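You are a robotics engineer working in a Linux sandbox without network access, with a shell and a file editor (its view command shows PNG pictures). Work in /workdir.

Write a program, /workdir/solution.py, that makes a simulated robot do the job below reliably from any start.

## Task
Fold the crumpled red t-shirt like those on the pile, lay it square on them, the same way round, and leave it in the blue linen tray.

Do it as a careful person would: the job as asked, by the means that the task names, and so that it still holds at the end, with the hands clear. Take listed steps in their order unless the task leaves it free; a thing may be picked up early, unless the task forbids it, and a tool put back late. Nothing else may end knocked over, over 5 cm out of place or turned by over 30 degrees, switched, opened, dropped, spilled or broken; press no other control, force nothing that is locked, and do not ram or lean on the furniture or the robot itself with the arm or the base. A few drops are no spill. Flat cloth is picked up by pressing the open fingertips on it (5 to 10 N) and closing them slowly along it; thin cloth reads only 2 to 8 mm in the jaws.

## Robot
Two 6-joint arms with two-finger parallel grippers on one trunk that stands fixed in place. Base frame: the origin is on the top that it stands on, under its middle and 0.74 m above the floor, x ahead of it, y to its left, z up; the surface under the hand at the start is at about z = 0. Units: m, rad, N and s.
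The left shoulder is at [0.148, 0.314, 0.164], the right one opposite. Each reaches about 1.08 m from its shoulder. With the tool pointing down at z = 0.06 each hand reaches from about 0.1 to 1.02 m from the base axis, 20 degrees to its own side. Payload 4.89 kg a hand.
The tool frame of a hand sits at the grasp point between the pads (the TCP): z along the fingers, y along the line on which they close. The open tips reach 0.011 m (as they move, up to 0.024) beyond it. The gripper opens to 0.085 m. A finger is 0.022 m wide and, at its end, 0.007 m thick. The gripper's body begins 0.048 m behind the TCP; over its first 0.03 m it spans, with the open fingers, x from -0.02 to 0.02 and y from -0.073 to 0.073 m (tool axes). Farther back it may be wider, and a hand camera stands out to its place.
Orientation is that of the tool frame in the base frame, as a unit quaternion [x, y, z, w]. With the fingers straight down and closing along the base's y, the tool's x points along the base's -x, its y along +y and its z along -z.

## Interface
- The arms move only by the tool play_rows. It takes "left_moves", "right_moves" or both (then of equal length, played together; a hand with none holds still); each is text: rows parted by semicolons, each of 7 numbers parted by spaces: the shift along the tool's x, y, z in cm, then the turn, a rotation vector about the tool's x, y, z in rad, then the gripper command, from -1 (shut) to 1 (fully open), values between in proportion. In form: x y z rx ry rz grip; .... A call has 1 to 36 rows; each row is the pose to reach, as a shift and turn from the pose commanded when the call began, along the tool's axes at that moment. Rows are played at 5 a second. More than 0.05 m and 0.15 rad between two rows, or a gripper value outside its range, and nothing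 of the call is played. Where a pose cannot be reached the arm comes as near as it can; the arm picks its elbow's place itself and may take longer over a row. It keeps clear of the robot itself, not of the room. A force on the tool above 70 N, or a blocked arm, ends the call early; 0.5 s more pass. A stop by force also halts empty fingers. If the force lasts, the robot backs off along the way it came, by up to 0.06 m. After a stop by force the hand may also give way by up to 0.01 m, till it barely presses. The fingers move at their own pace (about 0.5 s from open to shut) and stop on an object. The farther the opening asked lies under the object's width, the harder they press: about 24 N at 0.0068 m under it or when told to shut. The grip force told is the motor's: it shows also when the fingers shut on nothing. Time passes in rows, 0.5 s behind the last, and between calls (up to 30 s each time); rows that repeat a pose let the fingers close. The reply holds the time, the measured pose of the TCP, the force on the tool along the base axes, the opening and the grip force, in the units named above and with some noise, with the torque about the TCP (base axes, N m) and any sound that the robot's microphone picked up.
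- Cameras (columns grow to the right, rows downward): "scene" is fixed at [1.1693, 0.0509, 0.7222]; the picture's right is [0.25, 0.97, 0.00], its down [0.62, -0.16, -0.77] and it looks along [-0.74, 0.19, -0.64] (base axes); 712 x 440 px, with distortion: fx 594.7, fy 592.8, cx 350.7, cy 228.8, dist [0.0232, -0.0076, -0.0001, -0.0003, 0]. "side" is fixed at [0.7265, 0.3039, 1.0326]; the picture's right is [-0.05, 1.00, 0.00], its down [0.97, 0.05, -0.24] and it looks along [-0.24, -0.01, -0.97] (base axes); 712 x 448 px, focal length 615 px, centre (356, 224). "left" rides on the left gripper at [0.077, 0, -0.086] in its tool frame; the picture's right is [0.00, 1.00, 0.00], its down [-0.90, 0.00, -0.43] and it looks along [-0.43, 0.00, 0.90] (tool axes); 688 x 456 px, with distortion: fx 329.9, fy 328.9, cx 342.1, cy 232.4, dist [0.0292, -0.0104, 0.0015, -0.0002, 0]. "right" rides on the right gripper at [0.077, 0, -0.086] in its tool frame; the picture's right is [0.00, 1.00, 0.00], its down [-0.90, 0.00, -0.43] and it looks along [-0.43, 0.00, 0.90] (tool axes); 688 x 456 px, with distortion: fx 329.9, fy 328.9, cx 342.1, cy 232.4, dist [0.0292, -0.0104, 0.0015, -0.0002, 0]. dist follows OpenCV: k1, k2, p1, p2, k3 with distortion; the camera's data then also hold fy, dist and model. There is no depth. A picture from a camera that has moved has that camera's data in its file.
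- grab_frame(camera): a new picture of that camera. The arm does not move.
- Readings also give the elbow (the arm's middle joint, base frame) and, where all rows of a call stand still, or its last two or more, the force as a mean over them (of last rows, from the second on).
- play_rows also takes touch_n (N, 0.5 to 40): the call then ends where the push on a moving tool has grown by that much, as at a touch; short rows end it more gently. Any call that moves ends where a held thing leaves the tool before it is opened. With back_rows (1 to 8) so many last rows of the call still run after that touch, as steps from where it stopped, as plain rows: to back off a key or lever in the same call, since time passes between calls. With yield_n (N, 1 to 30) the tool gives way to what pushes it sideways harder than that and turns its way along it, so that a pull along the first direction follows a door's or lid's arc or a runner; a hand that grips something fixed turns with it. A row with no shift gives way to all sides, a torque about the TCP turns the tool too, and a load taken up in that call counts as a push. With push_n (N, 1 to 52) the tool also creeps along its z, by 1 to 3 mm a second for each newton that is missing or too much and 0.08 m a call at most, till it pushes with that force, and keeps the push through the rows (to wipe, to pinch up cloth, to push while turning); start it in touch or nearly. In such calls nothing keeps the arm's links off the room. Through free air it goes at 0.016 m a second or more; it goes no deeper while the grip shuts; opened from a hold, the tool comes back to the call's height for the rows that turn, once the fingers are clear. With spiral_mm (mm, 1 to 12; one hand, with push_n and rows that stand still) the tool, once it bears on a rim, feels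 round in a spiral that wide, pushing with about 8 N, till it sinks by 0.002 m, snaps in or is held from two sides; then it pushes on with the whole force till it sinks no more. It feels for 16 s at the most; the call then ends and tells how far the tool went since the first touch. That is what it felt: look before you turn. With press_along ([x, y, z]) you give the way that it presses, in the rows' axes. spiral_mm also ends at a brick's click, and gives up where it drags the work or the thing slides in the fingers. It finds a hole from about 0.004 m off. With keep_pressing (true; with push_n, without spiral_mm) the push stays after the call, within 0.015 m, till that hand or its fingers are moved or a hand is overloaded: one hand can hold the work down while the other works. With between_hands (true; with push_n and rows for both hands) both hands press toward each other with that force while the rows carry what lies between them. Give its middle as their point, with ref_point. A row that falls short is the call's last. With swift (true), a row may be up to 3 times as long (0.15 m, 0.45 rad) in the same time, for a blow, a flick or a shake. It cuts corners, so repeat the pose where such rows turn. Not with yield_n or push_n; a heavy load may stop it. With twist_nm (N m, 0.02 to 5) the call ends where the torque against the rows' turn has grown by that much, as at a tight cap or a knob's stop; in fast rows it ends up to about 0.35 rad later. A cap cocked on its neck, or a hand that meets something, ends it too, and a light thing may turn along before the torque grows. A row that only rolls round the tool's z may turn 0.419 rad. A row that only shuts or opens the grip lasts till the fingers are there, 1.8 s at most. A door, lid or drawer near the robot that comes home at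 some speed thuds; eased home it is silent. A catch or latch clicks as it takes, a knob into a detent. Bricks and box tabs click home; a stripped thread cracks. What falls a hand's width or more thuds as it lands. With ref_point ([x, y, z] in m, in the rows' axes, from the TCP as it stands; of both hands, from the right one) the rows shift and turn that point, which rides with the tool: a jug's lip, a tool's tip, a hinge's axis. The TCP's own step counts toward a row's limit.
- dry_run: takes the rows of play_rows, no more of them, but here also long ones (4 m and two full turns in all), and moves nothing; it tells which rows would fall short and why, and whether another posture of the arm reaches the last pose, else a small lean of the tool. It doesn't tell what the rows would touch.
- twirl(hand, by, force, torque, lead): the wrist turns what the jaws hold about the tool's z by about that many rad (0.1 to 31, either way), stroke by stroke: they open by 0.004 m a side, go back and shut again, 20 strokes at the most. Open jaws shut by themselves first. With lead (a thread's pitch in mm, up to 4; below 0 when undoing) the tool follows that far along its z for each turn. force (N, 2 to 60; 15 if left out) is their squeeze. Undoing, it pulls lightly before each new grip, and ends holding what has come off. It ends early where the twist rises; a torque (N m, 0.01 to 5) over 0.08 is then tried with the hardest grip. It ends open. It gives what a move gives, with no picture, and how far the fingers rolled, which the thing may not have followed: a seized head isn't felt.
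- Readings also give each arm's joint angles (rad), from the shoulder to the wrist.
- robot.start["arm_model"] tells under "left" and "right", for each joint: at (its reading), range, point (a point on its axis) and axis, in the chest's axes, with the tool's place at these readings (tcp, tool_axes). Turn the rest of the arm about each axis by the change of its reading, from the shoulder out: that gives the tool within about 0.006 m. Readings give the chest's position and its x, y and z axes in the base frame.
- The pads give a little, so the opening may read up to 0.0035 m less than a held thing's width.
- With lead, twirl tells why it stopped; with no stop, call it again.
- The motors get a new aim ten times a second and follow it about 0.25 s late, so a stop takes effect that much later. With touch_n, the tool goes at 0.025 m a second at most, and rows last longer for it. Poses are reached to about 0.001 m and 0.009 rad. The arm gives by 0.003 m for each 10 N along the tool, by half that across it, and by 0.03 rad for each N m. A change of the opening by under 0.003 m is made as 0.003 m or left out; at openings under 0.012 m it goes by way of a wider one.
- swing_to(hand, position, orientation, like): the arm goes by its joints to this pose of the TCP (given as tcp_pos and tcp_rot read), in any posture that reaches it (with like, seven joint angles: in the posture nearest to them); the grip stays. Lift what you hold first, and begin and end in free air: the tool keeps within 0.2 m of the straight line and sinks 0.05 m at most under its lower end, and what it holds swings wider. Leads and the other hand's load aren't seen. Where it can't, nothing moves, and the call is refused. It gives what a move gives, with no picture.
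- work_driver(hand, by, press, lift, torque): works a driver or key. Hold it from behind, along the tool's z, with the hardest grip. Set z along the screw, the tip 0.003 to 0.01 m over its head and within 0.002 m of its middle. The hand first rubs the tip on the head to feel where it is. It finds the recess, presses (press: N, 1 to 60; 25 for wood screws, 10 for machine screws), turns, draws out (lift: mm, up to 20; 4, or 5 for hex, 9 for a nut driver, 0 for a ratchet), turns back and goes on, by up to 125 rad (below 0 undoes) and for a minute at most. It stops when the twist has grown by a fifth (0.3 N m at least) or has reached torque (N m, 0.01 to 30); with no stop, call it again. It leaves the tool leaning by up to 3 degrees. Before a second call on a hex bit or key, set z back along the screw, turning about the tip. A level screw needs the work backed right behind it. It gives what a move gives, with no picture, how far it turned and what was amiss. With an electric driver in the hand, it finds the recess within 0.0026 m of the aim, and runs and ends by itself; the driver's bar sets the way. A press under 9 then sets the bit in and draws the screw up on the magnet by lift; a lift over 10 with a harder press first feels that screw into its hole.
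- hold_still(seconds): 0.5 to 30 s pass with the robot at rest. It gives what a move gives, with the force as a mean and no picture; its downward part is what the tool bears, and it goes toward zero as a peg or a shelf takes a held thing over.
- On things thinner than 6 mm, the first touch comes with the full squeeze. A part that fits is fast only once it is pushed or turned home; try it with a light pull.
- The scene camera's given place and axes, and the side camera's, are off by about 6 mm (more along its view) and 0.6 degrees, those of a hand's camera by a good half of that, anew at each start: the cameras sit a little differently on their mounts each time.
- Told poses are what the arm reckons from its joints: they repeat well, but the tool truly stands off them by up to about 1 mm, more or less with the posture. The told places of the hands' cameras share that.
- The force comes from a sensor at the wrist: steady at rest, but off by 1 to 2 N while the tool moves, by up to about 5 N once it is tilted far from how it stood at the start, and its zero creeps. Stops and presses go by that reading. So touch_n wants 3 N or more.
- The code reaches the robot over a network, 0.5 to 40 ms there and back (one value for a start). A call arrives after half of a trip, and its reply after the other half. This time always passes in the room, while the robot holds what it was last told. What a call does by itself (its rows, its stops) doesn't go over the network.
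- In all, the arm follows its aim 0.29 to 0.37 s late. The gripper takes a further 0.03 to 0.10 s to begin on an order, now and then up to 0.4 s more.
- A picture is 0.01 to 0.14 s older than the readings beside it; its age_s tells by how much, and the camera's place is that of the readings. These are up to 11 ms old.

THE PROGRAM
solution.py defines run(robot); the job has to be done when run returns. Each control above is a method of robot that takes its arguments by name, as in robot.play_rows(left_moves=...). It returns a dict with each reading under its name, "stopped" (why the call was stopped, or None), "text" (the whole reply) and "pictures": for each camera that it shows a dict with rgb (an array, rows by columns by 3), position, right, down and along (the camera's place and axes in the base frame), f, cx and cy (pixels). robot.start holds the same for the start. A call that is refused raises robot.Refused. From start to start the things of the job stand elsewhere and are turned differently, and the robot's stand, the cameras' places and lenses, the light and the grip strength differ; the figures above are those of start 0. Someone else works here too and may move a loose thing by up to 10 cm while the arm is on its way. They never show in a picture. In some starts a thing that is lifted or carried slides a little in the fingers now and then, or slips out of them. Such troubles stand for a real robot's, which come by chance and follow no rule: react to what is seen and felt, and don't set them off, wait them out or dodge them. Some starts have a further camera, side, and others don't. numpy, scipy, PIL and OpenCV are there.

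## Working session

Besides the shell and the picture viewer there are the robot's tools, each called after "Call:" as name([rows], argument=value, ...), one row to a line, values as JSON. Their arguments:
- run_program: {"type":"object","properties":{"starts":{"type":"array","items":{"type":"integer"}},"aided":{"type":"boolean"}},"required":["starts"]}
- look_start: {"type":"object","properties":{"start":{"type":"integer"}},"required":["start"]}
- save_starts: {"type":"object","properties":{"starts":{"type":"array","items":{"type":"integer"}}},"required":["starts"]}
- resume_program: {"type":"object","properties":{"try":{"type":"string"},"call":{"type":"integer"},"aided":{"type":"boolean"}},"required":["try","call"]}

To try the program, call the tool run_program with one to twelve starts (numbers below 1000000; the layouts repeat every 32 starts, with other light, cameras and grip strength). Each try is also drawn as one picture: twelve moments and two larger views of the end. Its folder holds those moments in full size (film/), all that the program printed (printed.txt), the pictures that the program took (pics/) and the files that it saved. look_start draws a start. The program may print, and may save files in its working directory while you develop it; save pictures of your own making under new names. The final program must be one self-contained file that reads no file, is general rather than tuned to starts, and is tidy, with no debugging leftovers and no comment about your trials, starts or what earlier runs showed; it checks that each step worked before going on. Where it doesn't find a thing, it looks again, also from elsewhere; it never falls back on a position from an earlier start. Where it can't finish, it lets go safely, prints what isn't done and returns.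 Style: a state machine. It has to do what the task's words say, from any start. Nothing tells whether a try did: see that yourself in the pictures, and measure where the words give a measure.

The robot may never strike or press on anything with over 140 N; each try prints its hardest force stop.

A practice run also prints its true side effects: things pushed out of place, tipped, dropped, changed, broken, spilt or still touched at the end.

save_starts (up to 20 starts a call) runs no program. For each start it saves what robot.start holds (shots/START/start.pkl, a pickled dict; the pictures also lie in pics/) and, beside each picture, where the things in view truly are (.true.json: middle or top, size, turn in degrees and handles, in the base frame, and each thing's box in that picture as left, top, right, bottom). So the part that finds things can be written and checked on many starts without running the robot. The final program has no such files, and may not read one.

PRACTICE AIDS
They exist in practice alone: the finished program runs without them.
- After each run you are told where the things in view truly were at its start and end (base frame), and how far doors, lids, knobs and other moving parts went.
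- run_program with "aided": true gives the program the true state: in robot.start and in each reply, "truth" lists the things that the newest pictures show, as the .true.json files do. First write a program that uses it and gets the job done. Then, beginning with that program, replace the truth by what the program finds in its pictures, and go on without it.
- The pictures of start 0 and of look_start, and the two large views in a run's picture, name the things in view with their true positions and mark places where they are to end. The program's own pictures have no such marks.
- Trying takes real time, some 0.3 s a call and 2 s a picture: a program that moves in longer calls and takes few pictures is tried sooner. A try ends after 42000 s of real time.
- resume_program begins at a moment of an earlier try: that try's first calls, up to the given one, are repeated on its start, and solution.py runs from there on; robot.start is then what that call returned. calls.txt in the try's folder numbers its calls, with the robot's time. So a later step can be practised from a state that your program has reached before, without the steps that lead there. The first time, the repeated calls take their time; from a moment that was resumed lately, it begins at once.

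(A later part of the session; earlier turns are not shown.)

View /workdir/view/o.jpg

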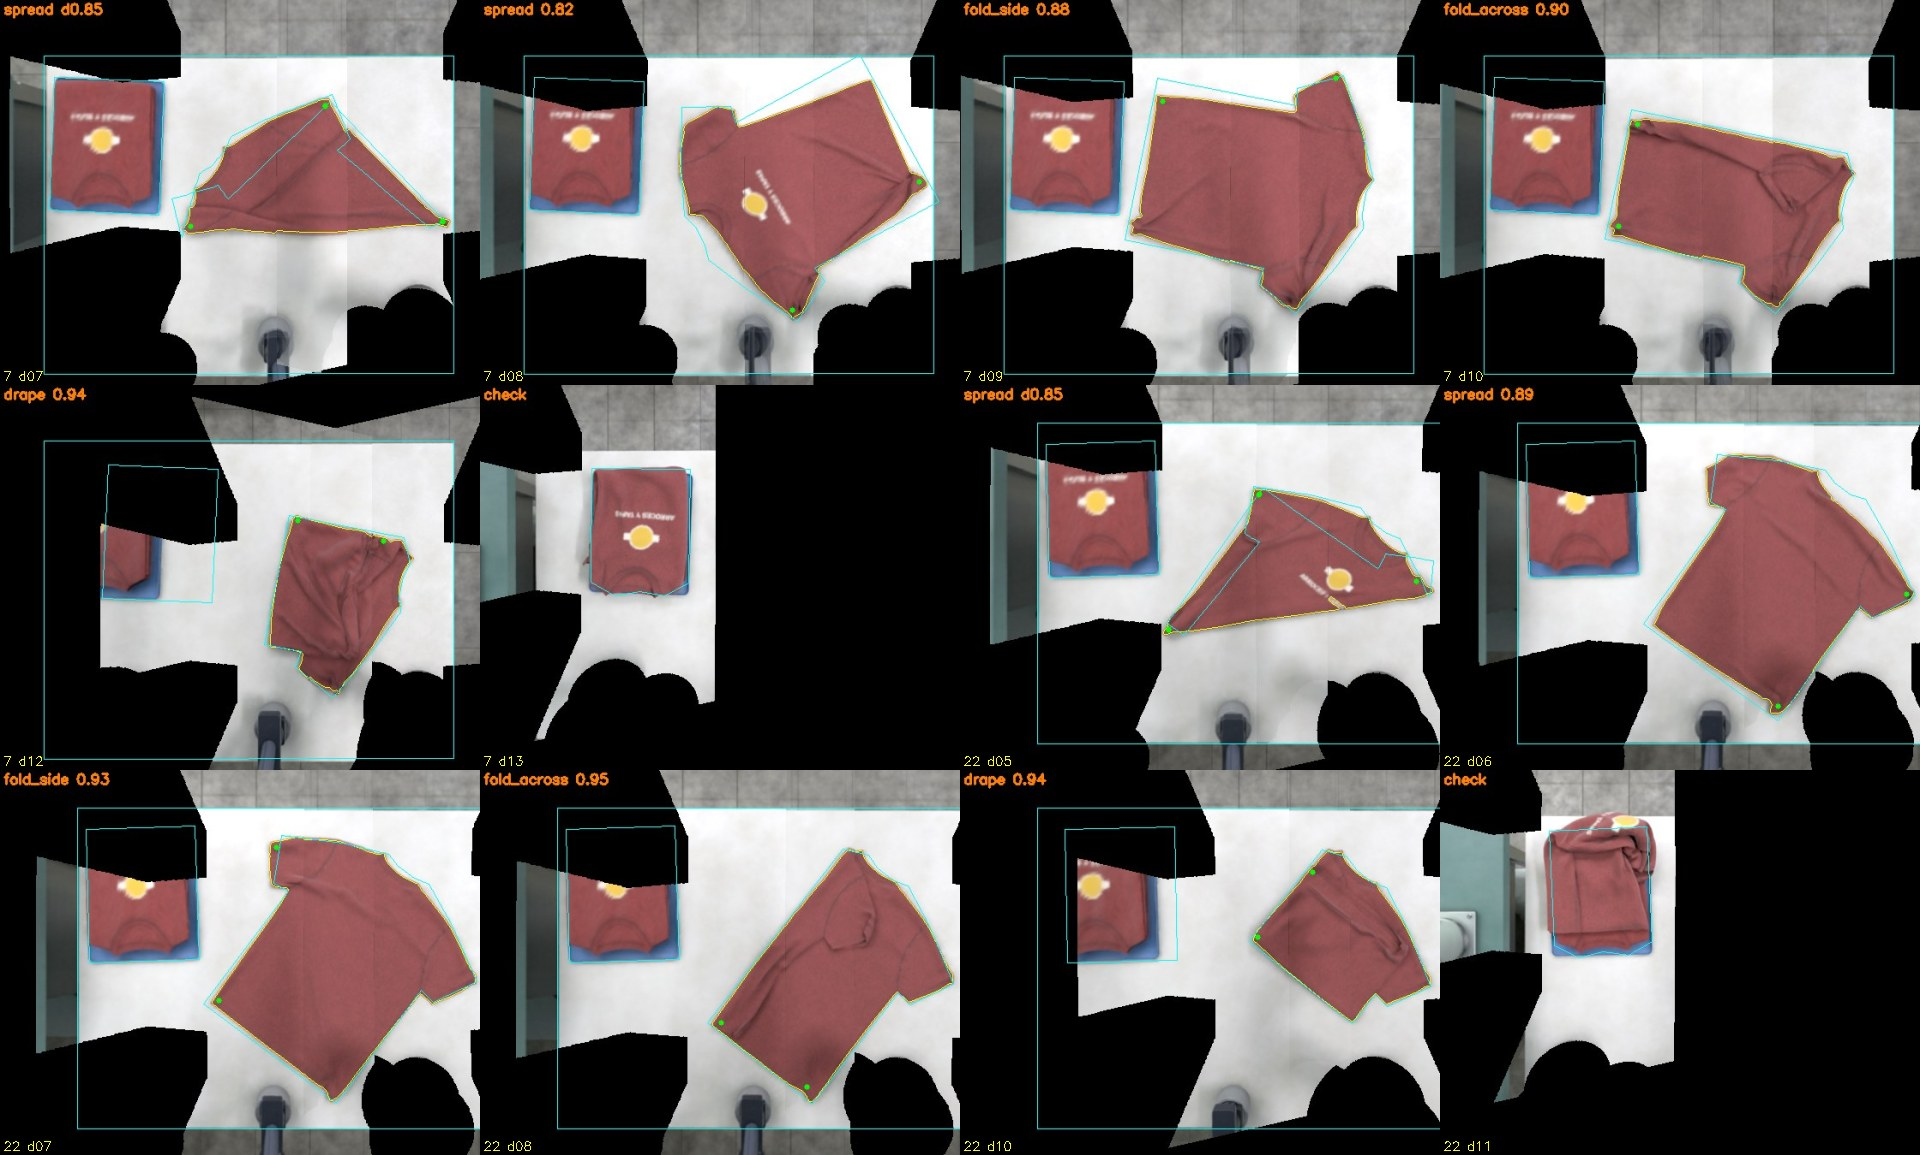

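```bash
cd /workdir && for s in 7 22; do echo == $s; awk '/STATE fold_side/{p=1} p' runs/008_start$s/log.txt | cut -c1-250 | head -75; done; cat tools/rooms.py tools/replay.py; cat sim/go.py
```

```text
== 7
 5504s t=168.7 #79 STATE fold_side
 5543s t=175.3 #80   play  | [0.677, 0.209, 0.025] F[-1.1, 0.5, 4.2] g0.0423 | [0.745, -0.296, 0.026] F[-0.8, -0.8, 0.7] g0.0432
 5798s t=181.7 #81   play push_n | [0.677, 0.208, 0.027] F[-0.3, -0.7, 6.8] g0.0053 | [0.746, -0.296, 0.026] F[-0.2, 0.7, 6.2] g0.0036
 5900s t=184.3 #82   play  | [0.61, 0.225, 0.032] F[0.6, -0.2, 3.0] g0.0048 | [0.355, -0.219, 0.031] F[0.5, -0.3, 2.3] g0.0036
 5959s t=186.2 #84   play  | [0.61, 0.224, 0.142] F[-0.4, -0.2, 0.1] g0.0428 | [0.355, -0.22, 0.141] F[0.2, -0.2, -0.5] g0.0423
 5959s t=186.2 #84 STATE fold_across
 5967s t=187.9 #85   play  | [0.44, 0.155, 0.58] F[0.1, 0.2, 0.0] g0.0852 | [0.44, -0.296, 0.578] F[-0.8, 0.3, -0.4] g0.0852
 5968s t=187.9 #86     truth open 0.71 neck [0.399, -0.372, 0.002] own [[0.29, 0.298, 0.013], [0.616, 0.224, 0.011], [0.354, -0.234, 0.026], [0.097, -0.193, 0.03]] top 0.036
 5970s t=187.9 #87   cloth area 0.243 hidden 0.0000 up False at [0.389, -0.046]
 5970s t=187.9 #87   match (0.513,0.269,258.5) iou 0.899
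 5970s t=187.9 #87   edge from [0.55, -0.065] way (1, 0): 0.103
 5970s t=187.9 #87   edge from [0.55, 0.065] way (1, 0): 0.113
 5970s t=187.9 #87   edge from [0.05, 0.0] way (0, 1): 0.126
 5970s t=187.9 #87   edge from [0.12, 0.106] way (-1, 0): 0.116
 5970s t=187.9 #87   edge from [0.12, -0.2] way (-1, 0): 0.106
 6003s t=191.7 #88   play  | [0.61, 0.222, 0.028] F[-2.1, 0.5, 9.6] g0.0432 | [0.312, 0.276, 0.025] F[-1.4, -0.8, 3.4] g0.0432
 6300s t=198.0 #89   play push_n | [0.611, 0.221, 0.03] F[-0.2, -0.7, 7.1] g0.0071 | [0.313, 0.276, 0.027] F[-0.9, 0.3, 6.2] g0.0068
 6449s t=201.4 #90   play  | [0.506, -0.298, 0.038] F[0.1, 0.9, 3.3] g0.0041 | [0.214, -0.222, 0.038] F[-0.7, 0.4, 1.6] g0.006
 6524s t=203.3 #92   play  | [0.507, -0.298, 0.147] F[0.0, 0.1, -0.7] g0.0432 | [0.214, -0.222, 0.147] F[-1.2, -0.6, -0.1] g0.0432
 6524s t=203.3 #92 STATE measure
 6546s t=205.4 #93   play  | [0.336, -0.008, 0.449] F[0.0, 0.0, 0.2] g0.0852 | [0.337, -0.381, 0.449] F[-0.1, 0.6, -0.3] g0.0852
 6548s t=205.4 #94     truth open 0.41 neck [0.4, -0.368, 0.002] own [[0.191, -0.199, 0.028], [0.514, -0.297, 0.032], [0.35, -0.228, 0.019], [0.096, -0.189, 0.03]] top 0.049
 6550s t=205.4 #95   cloth area 0.141 hidden 0.0000 up False at [0.354, -0.178]
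 6550s t=205.4 #95   match (0.511,0.279,259.0) iou 0.939
 6550s t=205.4 #95   edge from [0.55, -0.065] way (1, 0): 0.114
 6550s t=205.4 #95   edge from [0.55, 0.065] way (1, 0): 0.120
 6550s t=205.4 #95   edge from [0.45, 0.1] way (-1, 0): 0.139
 6550s t=205.4 #95   edge from [0.45, -0.1] way (-1, 0): 0.146
 6550s t=205.4 #95   edge from [0.585, 0.0] way (0, 1): 0.133
 6550s t=205.4 #95   edge from [0.349, 0.0] way (0, 1): 0.145
 6550s t=205.4 #95 STATE fetch_tray
 6565s t=207.9 #96   play  | [0.547, 0.544, 0.52] F[-0.1, -0.1, 0.7] g0.0852 | [0.407, -0.419, 0.445] F[-0.9, 0.3, -0.2] g0.0852
 6567s t=207.9 #97   tray (0.547,0.488,177.7) seen 1.00
 6579s t=210.0 #98   play  | [0.573, 0.646, 0.086] F[-0.5, -0.7, 0.4] g0.0852 | [0.407, -0.42, 0.445] F[-1.0, 0.4, 0.1] g0.0852
 6599s t=213.5 #99   play touch_n | [0.574, 0.659, 0.024] F[-0.6, -0.3, -0.1] g0.0852 | [0.407, -0.42, 0.445] F[-1.1, 0.2, 0.3] g0.0852 STOP stopped in row 4 (left hand): the force on the tool changed by as much as was as
 6607s t=214.9 #100   play  | [0.572, 0.618, 0.137] F[-0.7, -0.2, -0.6] g0.0852 | [0.407, -0.42, 0.445] F[-1.5, 0.0, 0.5] g0.0852
 6616s t=216.4 #101   play  | [0.549, 0.544, 0.519] F[0.2, 0.2, 0.8] g0.0852 | [0.407, -0.42, 0.445] F[-1.1, 0.1, -0.1] g0.0852
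 6618s t=216.4 #102   tray (0.546,0.485,177.8) seen 1.00
 6629s t=218.5 #103   play  | [0.572, 0.638, 0.084] F[-0.6, -0.4, 0.4] g0.0852 | [0.407, -0.42, 0.445] F[-1.0, 0.2, 0.1] g0.0852
 6650s t=222.0 #104   play touch_n | [0.573, 0.658, 0.015] F[-0.5, -0.5, 0.1] g0.0852 | [0.407, -0.42, 0.445] F[-1.0, 0.4, 0.0] g0.0852
 6685s t=226.1 #105   play  | [0.566, 0.478, 0.2] F[0.0, -0.3, -0.9] g0.0852 | [0.407, -0.42, 0.445] F[-0.7, 0.5, -0.1] g0.0852
 6699s t=228.5 #106   play  | [0.537, 0.383, 0.518] F[0.2, 0.2, 0.2] g0.0852 | [0.407, -0.42, 0.445] F[-0.5, 0.1, 0.0] g0.0852
 6701s t=228.5 #107   tray (0.540,0.331,177.8) seen 1.00
 6701s t=228.5 #107   pile (0.543,0.331,359.4)
 6701s t=228.5 #107 STATE drape
 6746s t=232.2 #108   play  | [0.577, -0.071, 0.032] F[-1.6, 0.0, 4.1] g0.0428 | [0.518, -0.319, 0.03] F[-0.4, -0.5, 0.3] g0.0428
 6834s t=234.1 #109   play push_n | [0.578, -0.071, 0.033] F[-0.5, 0.3, 7.7] g0.0036 | [0.518, -0.319, 0.028] F[0.2, -0.3, 8.4] g0.0036
 7163s t=242.8 #110   play  | [0.701, 0.275, 0.264] F[-1.0, 0.1, -0.5] g0.0036 | [0.434, 0.271, 0.263] F[0.0, -0.4, -0.8] g0.0036
 7328s t=246.0 #112   play  | [0.702, 0.454, 0.087] F[-1.0, -1.0, 1.4] g0.0036 | [0.438, 0.451, 0.085] F[-0.6, -1.0, -0.5] g0.0036
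 7444s t=248.8 #114   play  | [0.703, 0.456, 0.197] F[-0.8, 0.4, -0.5] g0.0423 | [0.437, 0.451, 0.194] F[-0.3, -0.2, -1.3] g0.0428
 7444s t=248.8 #114 STATE check
 7457s t=251.5 #115   play  | [0.543, 0.388, 0.5] F[0.2, 0.2, 0.5] g0.0852 | [0.402, -0.419, 0.448] F[-0.5, -0.1, 0.2] g0.0852
 7459s t=251.5 #116     truth open 0.31 neck [0.365, 0.364, 0.045] own [[0.5, 0.363, 0.056], [0.45, 0.496, 0.037], [0.491, 0.286, 0.055], [0.473, 0.401, 0.047]] top 0.084
 7459s t=251.5 #116 STATE finish
 7464s t=252.4 #117   play  | [0.54, 0.387, 0.518] F[0.0, 0.3, 0.2] g0.0852 | [0.401, -0.42, 0.446] F[-0.4, -0.1, 0.1] g0.0852
 7465s t=252.4 #118   tray (0.569,0.159,91.1) seen 0.68
 7477s t=254.6 #119   play  | [0.57, 0.217, 0.6] F[0.3, 0.1, 0.2] g0.0852 | [0.399, -0.42, 0.446] F[-0.6, -0.2, 0.0] g0.0852
 7479s t=254.6 #120   tray (0.543,0.329,177.8) seen 0.98
 7497s t=257.8 #121   play  | [0.536, 0.14, 0.085] F[-0.6, 0.2, 0.0] g0.0852 | [0.399, -0.42, 0.446] F[-0.5, -0.6, 0.3] g0.0852
 7517s t=261.3 #122   play touch_n | [0.537, 0.148, 0.014] F[-0.4, 0.2, 0.5] g0.0852 | [0.399, -0.42, 0.446] F[-0.3, -0.3, 0.2] g0.0852
 7632s t=264.7 #123   play  | [0.54, 0.267, 0.201] F[-0.2, 0.3, -0.7] g0.0852 | [0.399, -0.42, 0.446] F[-0.5, -0.4, 0.0] g0.0852
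 7644s t=267.1 #124   play  | [0.55, 0.543, 0.519] F[0.1, 0.0, 0.2] g0.0852 | [0.4, -0.42, 0.446] F[-0.5, -0.4, 0.0] g0.0852
 7646s t=267.1 #125     truth open 0.31 neck [0.37, 0.511, 0.045] own [[0.506, 0.508, 0.056], [0.456, 0.642, 0.037], [0.496, 0.431, 0.055], [0.479, 0.546, 0.047]] top 0.084
 7646s t=267.1 #125 TROUBLE finish the tray is not in sight
 7646s t=267.1 #125 STATE recover
 7646s t=267.1 #125 END
== 22
 3049s t=116.3 #57 STATE fold_side
 3104s t=125.7 #58   play  | [0.299, 0.161, 0.025] F[0.2, 0.2, 1.1] g0.0428 | [0.747, -0.007, 0.026] F[0.0, 0.3, 0.9] g0.0428
 3423s t=132.0 #59   play push_n | [0.3, 0.161, 0.026] F[0.4, -0.5, 3.1] g0.0036 | [0.747, -0.007, 0.027] F[0.0, 1.0, 6.6] g0.0053
 3538s t=134.7 #60   play  | [0.215, 0.052, 0.031] F[0.4, 0.5, 1.0] g0.0036 | [0.503, -0.335, 0.033] F[-0.2, 0.6, 1.9] g0.0053
 3603s t=136.8 #62   play  | [0.214, 0.052, 0.142] F[0.1, 0.4, -0.8] g0.0428 | [0.503, -0.334, 0.143] F[-0.2, 0.2, -0.6] g0.0423
 3603s t=136.8 #62 STATE fold_across
 3621s t=139.5 #63   play  | [0.418, 0.033, 0.579] F[0.5, -0.5, 0.2] g0.0852 | [0.418, -0.421, 0.578] F[-0.5, 0.2, -0.4] g0.0852
 3622s t=139.5 #64     truth open 0.74 neck [0.678, -0.36, 0.002] own [[0.003, -0.17, 0.008], [0.2, 0.059, 0.015], [0.515, -0.334, 0.017], [0.377, -0.579, 0.011]] top 0.027
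 3624s t=139.5 #65   cloth area 0.254 hidden 0.0000 up False at [0.373, -0.23]
 3624s t=139.5 #65   match (0.146,0.022,322.2) iou 0.950
 3624s t=139.5 #65   edge from [0.55, -0.065] way (1, 0): 0.103
 3624s t=139.5 #65   edge from [0.55, 0.065] way (1, 0): 0.109
 3624s t=139.5 #65   edge from [0.05, 0.0] way (0, 1): 0.135
 3624s t=139.5 #65   edge from [0.12, 0.115] way (-1, 0): 0.118
 3624s t=139.5 #65   edge from [0.12, -0.2] way (-1, 0): 0.110
 3671s t=145.5 #66   play  | [0.236, 0.096, 0.026] F[-0.5, 1.0, 4.8] g0.0432 | [0.051, -0.148, 0.026] F[-1.3, -1.0, 5.4] g0.0432
 4018s t=151.8 #67   play push_n | [0.237, 0.095, 0.028] F[0.2, -0.1, 6.9] g0.0077 | [0.052, -0.147, 0.028] F[0.4, -0.5, 2.8] g0.0036
 4218s t=155.3 #68   play  | [0.653, -0.223, 0.037] F[-1.4, 0.3, 5.0] g0.008 | [0.456, -0.465, 0.037] F[-0.2, 0.5, -0.5] g0.0036
 4403s t=158.4 #70   play  | [0.653, -0.223, 0.144] F[0.2, 0.3, -0.9] g0.0428 | [0.456, -0.464, 0.147] F[0.0, -0.4, -1.3] g0.0423
 4403s t=158.4 #70 STATE measure
 4466s t=161.0 #71   play  | [0.482, -0.064, 0.45] F[0.0, -0.4, 0.1] g0.0852 | [0.486, -0.436, 0.448] F[-0.5, 0.0, -1.1] g0.0852
 4468s t=161.0 #72     truth open 0.42 neck [0.675, -0.359, 0.002] own [[0.471, -0.488, 0.03], [0.651, -0.293, 0.01], [0.512, -0.328, 0.015], [0.37, -0.57, 0.011]] top 0.041
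 4470s t=161.0 #73   cloth area 0.143 hidden 0.0000 up False at [0.478, -0.319]
 4470s t=161.0 #73   match (0.147,0.033,321.4) iou 0.943
 4470s t=161.0 #73   edge from [0.55, -0.065] way (1, 0): 0.106
 4470s t=161.0 #73   edge from [0.55, 0.065] way (1, 0): 0.113
 4470s t=161.0 #73   edge from [0.45, 0.1] way (-1, 0): 0.141
 4470s t=161.0 #73   edge from [0.45, -0.1] way (-1, 0): 0.147
 4470s t=161.0 #73   edge from [0.578, 0.0] way (0, 1): 0.136
 4470s t=161.0 #73   edge from [0.347, 0.0] way (0, 1): 0.145
 4470s t=161.0 #73 STATE fetch_tray
 4486s t=163.7 #74   play  | [0.609, 0.439, 0.518] F[0.0, -0.2, 0.2] g0.0852 | [0.406, -0.42, 0.444] F[-0.5, 0.1, -1.5] g0.0852
 4488s t=163.7 #75   tray (0.608,0.384,181.7) seen 1.00
 4500s t=165.8 #76   play  | [0.621, 0.542, 0.085] F[-0.3, 1.3, -0.4] g0.0852 | [0.406, -0.42, 0.444] F[-0.3, 0.0, -1.5] g0.0852
 4520s t=169.3 #77   play touch_n | [0.623, 0.558, 0.016] F[-0.6, 0.1, 0.0] g0.0852 | [0.406, -0.42, 0.444] F[-0.3, 0.0, -1.5] g0.0852
 4538s t=171.6 #78   play  | [0.625, 0.476, 0.2] F[-0.6, 1.4, -1.5] g0.0852 | [0.406, -0.42, 0.444] F[-0.5, 0.3, -1.5] g0.0852
 4547s t=173.2 #79   play  | [0.61, 0.38, 0.52] F[-0.1, -0.5, -0.5] g0.0852 | [0.407, -0.42, 0.445] F[-0.1, 0.2, -1.4] g0.0852
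 4550s t=173.2 #80   tray (0.608,0.329,1.1) seen 1.00
 4550s t=173.2 #80   pile (0.615,0.329,2.5)
 4550s t=173.2 #80 STATE drape
 4608s t=177.6 #81   play  | [0.484, -0.065, 0.032] F[0.2, 0.0, 1.4] g0.0423 | [0.676, -0.23, 0.031] F[-0.3, 0.0, 3.2] g0.0428
 4778s t=179.7 #82   play push_n | [0.484, -0.066, 0.03] F[0.0, 1.1, 6.2] g0.0044 | [0.676, -0.23, 0.033] F[-2.2, -0.6, 8.1] g0.0044
 5265s t=188.4 #83   play  | [0.778, 0.279, 0.269] F[-0.5, -0.4, -0.5] g0.0041 | [0.515, 0.262, 0.266] F[-0.2, 0.2, 0.8] g0.0036
 5429s t=191.6 #85   play  | [0.772, 0.46, 0.088] F[-1.1, -1.1, 1.0] g0.0041 | [0.505, 0.442, 0.084] F[0.2, 0.1, 0.8] g0.0036
 5512s t=193.5 #87   play  | [0.772, 0.46, 0.197] F[-0.2, 0.2, -0.7] g0.0432 | [0.505, 0.443, 0.194] F[-0.6, 0.3, 0.8] g0.0428
 5512s t=193.5 #87 STATE check
 5536s t=196.3 #88   play  | [0.615, 0.384, 0.5] F[-0.2, 0.4, 0.1] g0.0852 | [0.396, -0.419, 0.448] F[-0.4, 0.4, -0.5] g0.0848
 5538s t=196.3 #89     truth open 0.29 neck [0.68, 0.228, 0.065] own [[0.506, 0.261, 0.045], [0.496, 0.4, 0.058], [0.8, 0.224, 0.04], [0.618, 0.341, 0.044]] top 0.129
 5538s t=196.3 #89 STATE finish
 5544s t=197.4 #90   play  | [0.608, 0.386, 0.519] F[-0.1, -0.1, -0.4] g0.0852 | [0.4, -0.42, 0.446] F[-0.2, 0.1, -0.1] g0.0848
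 5545s t=197.4 #91   tray (0.608,0.327,0.0) seen 1.00
 5557s t=199.5 #92   play  | [0.609, 0.138, 0.086] F[-0.2, -0.2, -0.5] g0.0852 | [0.401, -0.42, 0.446] F[-0.2, 0.3, -0.3] g0.0848
 5577s t=203.1 #93   play touch_n | [0.609, 0.146, 0.014] F[0.0, 0.4, -0.1] g0.0852 | [0.399, -0.42, 0.446] F[-0.2, 0.1, -0.3] g0.0848
 5641s t=205.3 #94   play  | [0.608, 0.163, 0.201] F[-0.4, 1.0, -0.9] g0.0852 | [0.4, -0.419, 0.446] F[-0.1, 0.2, -0.6] g0.0848
 5649s t=206.9 #95   play  | [0.61, 0.44, 0.518] F[0.1, -1.2, -0.4] g0.0852 | [0.4, -0.42, 0.447] F[-0.2, 0.4, 0.2] g0.0852
 5651s t=206.9 #96     truth open 0.29 neck [0.679, 0.268, 0.065] own [[0.506, 0.306, 0.045], [0.501, 0.445, 0.058], [0.8, 0.261, 0.039], [0.62, 0.382, 0.044]] top 0.128
 5651s t=206.9 #96   tray (0.610,0.370,-1.1) seen 1.00
 5662s t=209.2 #97   play  | [0.407, 0.42, 0.446] F[0.4, -0.3, -0.5] g0.0852 | [0.4, -0.42, 0.446] F[0.0, -0.3, -0.5] g0.0848
 5662s t=209.2 #97 END
import pickle,json,glob,math,numpy as np,cv2,sys
def load(f='/workdir/final.py'):
    g={}; exec(compile(open(f).read(),f,'exec'),g); return g
class Rb:
    class Refused(Exception): pass
def job_for(g,st):
    rg=np.random.default_rng(st); base=pickle.load(open(f'/workdir/shots/{st%32}/start.pkl','rb'))
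    th=sum([json.load(open(x))['things'] for x in glob.glob(f'/workdir/shots/{st%32}/pics/*.true.json')],[])
    p=max([x for x in th if x['name']=='folded staff t-shirt'],key=lambda x:x['centre'][2]); F=g['Frame']
    r=Rb(); r.start=base; j=g['Job'](r); T=F([0,0],-math.pi/4 if p['yaw']<70 else 0.); u,w=T.local(p['centre'][:2])
    far=u+rg.uniform(0.215,0.27); far=max(far,0.77) if p['yaw']>70 else far; left=w+rg.uniform(0.175,0.19)
    j.room.table=T.moved([far-0.465,left-0.59]); j.room.table_half=np.array([0.465,0.59]); j.room.tray=j.home=j.pile=F(p['centre'][:2],math.radians(p['yaw']-90)); return j
def px(p): p=np.asarray(p); return np.stack([(0.85-p[...,1])*220,(0.95-p[...,0])*220],-1).round().astype(np.int32)
def draw(g,j,tag=''):
    im=np.full((270,350,3),90,np.uint8); r=j.room
    cv2.fillPoly(im,[px(r.table.world(g['box'](r.table_half)))],(230,230,230)); cv2.fillPoly(im,[px(r.tray.world(g['box'](g['TRAY_HALF'])))],(200,120,60))
    for c,rad in(((0,0),.05),((.06,.42),.075),((.06,-.42),.075)): cv2.circle(im,tuple(map(int,px(c))),int(rad*220),(0,0,0),-1)
    cv2.putText(im,tag,(3,14),0,0.45,(0,255,255),1); return im
def show(ims,cols=4):
    ims=ims+[ims[0]*0]*(-len(ims)%cols); cv2.imwrite('/workdir/view/o.jpg',np.vstack([np.hstack(ims[i:i+cols]) for i in range(0,len(ims),cols)]))
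import sys,pickle,numpy as np,math
from scipy.spatial.transform import Rotation as R
sys.path.insert(0,'/workdir/tools'); from rooms import load
np.set_printoptions(precision=3,suppress=True,linewidth=200)
H=('left','right')
class Stub:
    class Refused(Exception): pass
    def __init__(s,g,S,st,taut):
        s.g=g; s.taut=taut; s.start=pickle.load(open(f'/workdir/shots/{st%32}/start.pkl','rb')); s.calls=[]
        s.R={h:g['attitude'](S['pose'][h][None])[0] for h in H}; s.p={h:S['at'][3*k:3*k+3] for k,h in enumerate(H)}; s.gr={h:S['pose'][h][6] for h in H}; s.start.update(s.reply())
    def reply(s,stop=None):
        o=dict(stopped=stop,text='')
        for h in H: o[h+'_tcp_pos']=s.p[h].tolist(); o[h+'_tcp_rot']=s.R[h].as_quat().tolist(); o[h+'_finger_gap']=max(0.003,(s.gr[h]+1)*0.0425); o[h+'_force']=[0,0,0]
        return o
    def play_rows(s,**k):
        P={};Q={}
        for h in H:
            if h+'_moves' in k:
                r=np.array([[float(x) for x in l.split()] for l in k[h+'_moves'].split(';')]); P[h]=s.p[h]+s.R[h].apply(r[:,:3]/100); Q[h]=s.R[h]*R.from_rotvec(r[:,3:6]); s.gr[h]=r[-1,6]
        n=-1; stop=None
        if 'touch_n' in k and len(P)==2:
            d=np.linalg.norm(P['left']-P['right'],axis=1)
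            if d.max()>s.taut: n=int(np.argmax(d>s.taut)); stop='touch'
        s.calls.append((P,Q,k))
        for h in P: s.p[h]=P[h][n]; s.R[h]=Q[h][n]
        return s.reply(stop)
def restore(g,f,st,taut=9):
    S=pickle.load(open(f,'rb')); r=Stub(g,S,st,taut); job=g['Job'](r)
    F=lambda v:g['Frame'](*v[1:]) if isinstance(v,tuple) and v[:1]==('F',) else v
    job.__dict__.update({k:F(v) for k,v in S['job'].items()}); job.room.__dict__.update({k:F(v) for k,v in S['room'].items()})
    job.arms.pose=S['pose']; job.arms.holding=S['holding']; job.arms.read(r.start)
    if S['cloth']: job.cloth=g['Cloth'].__new__(g['Cloth']); job.cloth.__dict__.update(S['cloth']); job.cloth.evidence=1.0*job.cloth.mask-job.cloth.clear
    return job,r,S
if __name__=='__main__':
    g=load(); ns={}; exec(open('/workdir/exp/base.py').read(),ns)
    job,r,S=restore(g,sys.argv[1],int(sys.argv[2]),float(sys.argv[3])); getattr(job,S['state'])()
    P,Q,k=r.calls[int(sys.argv[4])]; print([a for a in k if 'moves' not in a])
    for i in range(len(P['left'])):
        t={h:P[h][i]+Q[h][i].apply([0,0,0.022]) for h in H}; q={h:ns['arm'](h,P[h][i],Q[h][i])[2] for h in H}
        print(i+1,P['left'][i],P['right'][i],f"{np.linalg.norm(t['left']-t['right']):.3f}",' | '.join(' '.join(f'{v:5.2f}' for v in q[h].values()) for h in H))
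    print(list(q['left']))
import sys,shutil,os,time; from world import *
st=int(sys.argv[1]); opt=eval('dict('+','.join(sys.argv[2:])+')'); d=f'/workdir/sim/out/{st}'; shutil.rmtree(d,ignore_errors=True); os.makedirs(d)
g={}; exec(compile(open('/workdir/devsol.py').read(),'/workdir/devsol.py','exec'),g); g['_Log'].dir=d; g['DEV'].update(opt)
w=World(st,out=1,slip=opt.get('slip',0))
if opt.get('flat'):
    x,y,a,f=opt['flat']; q=np.c_[UV[:,1]-0.34,UV[:,0]*f]@axes(math.radians(a))[:2,:2]; X[:,:2]=q+[x,y]; X[:,2]=0.003; V[:]=0
w.every=opt.get('every',5); t=time.time(); g['run'](w)
w.frames.append(w.top(w.pile,800)); w.save(d+'/film.jpg',6)
print(st,f'{time.time()-t:.0f}s t={w.t:.0f}',w.verdict(),w.notes[:5]); print('  ',' '.join(l.split('STATE')[1].strip() if 'STATE' in l else '['+l.split('TROUBLE')[1].strip()+']' for l in open(d+'/log.txt') if 'STATE' in l or 'TROUBLE' in l))
```

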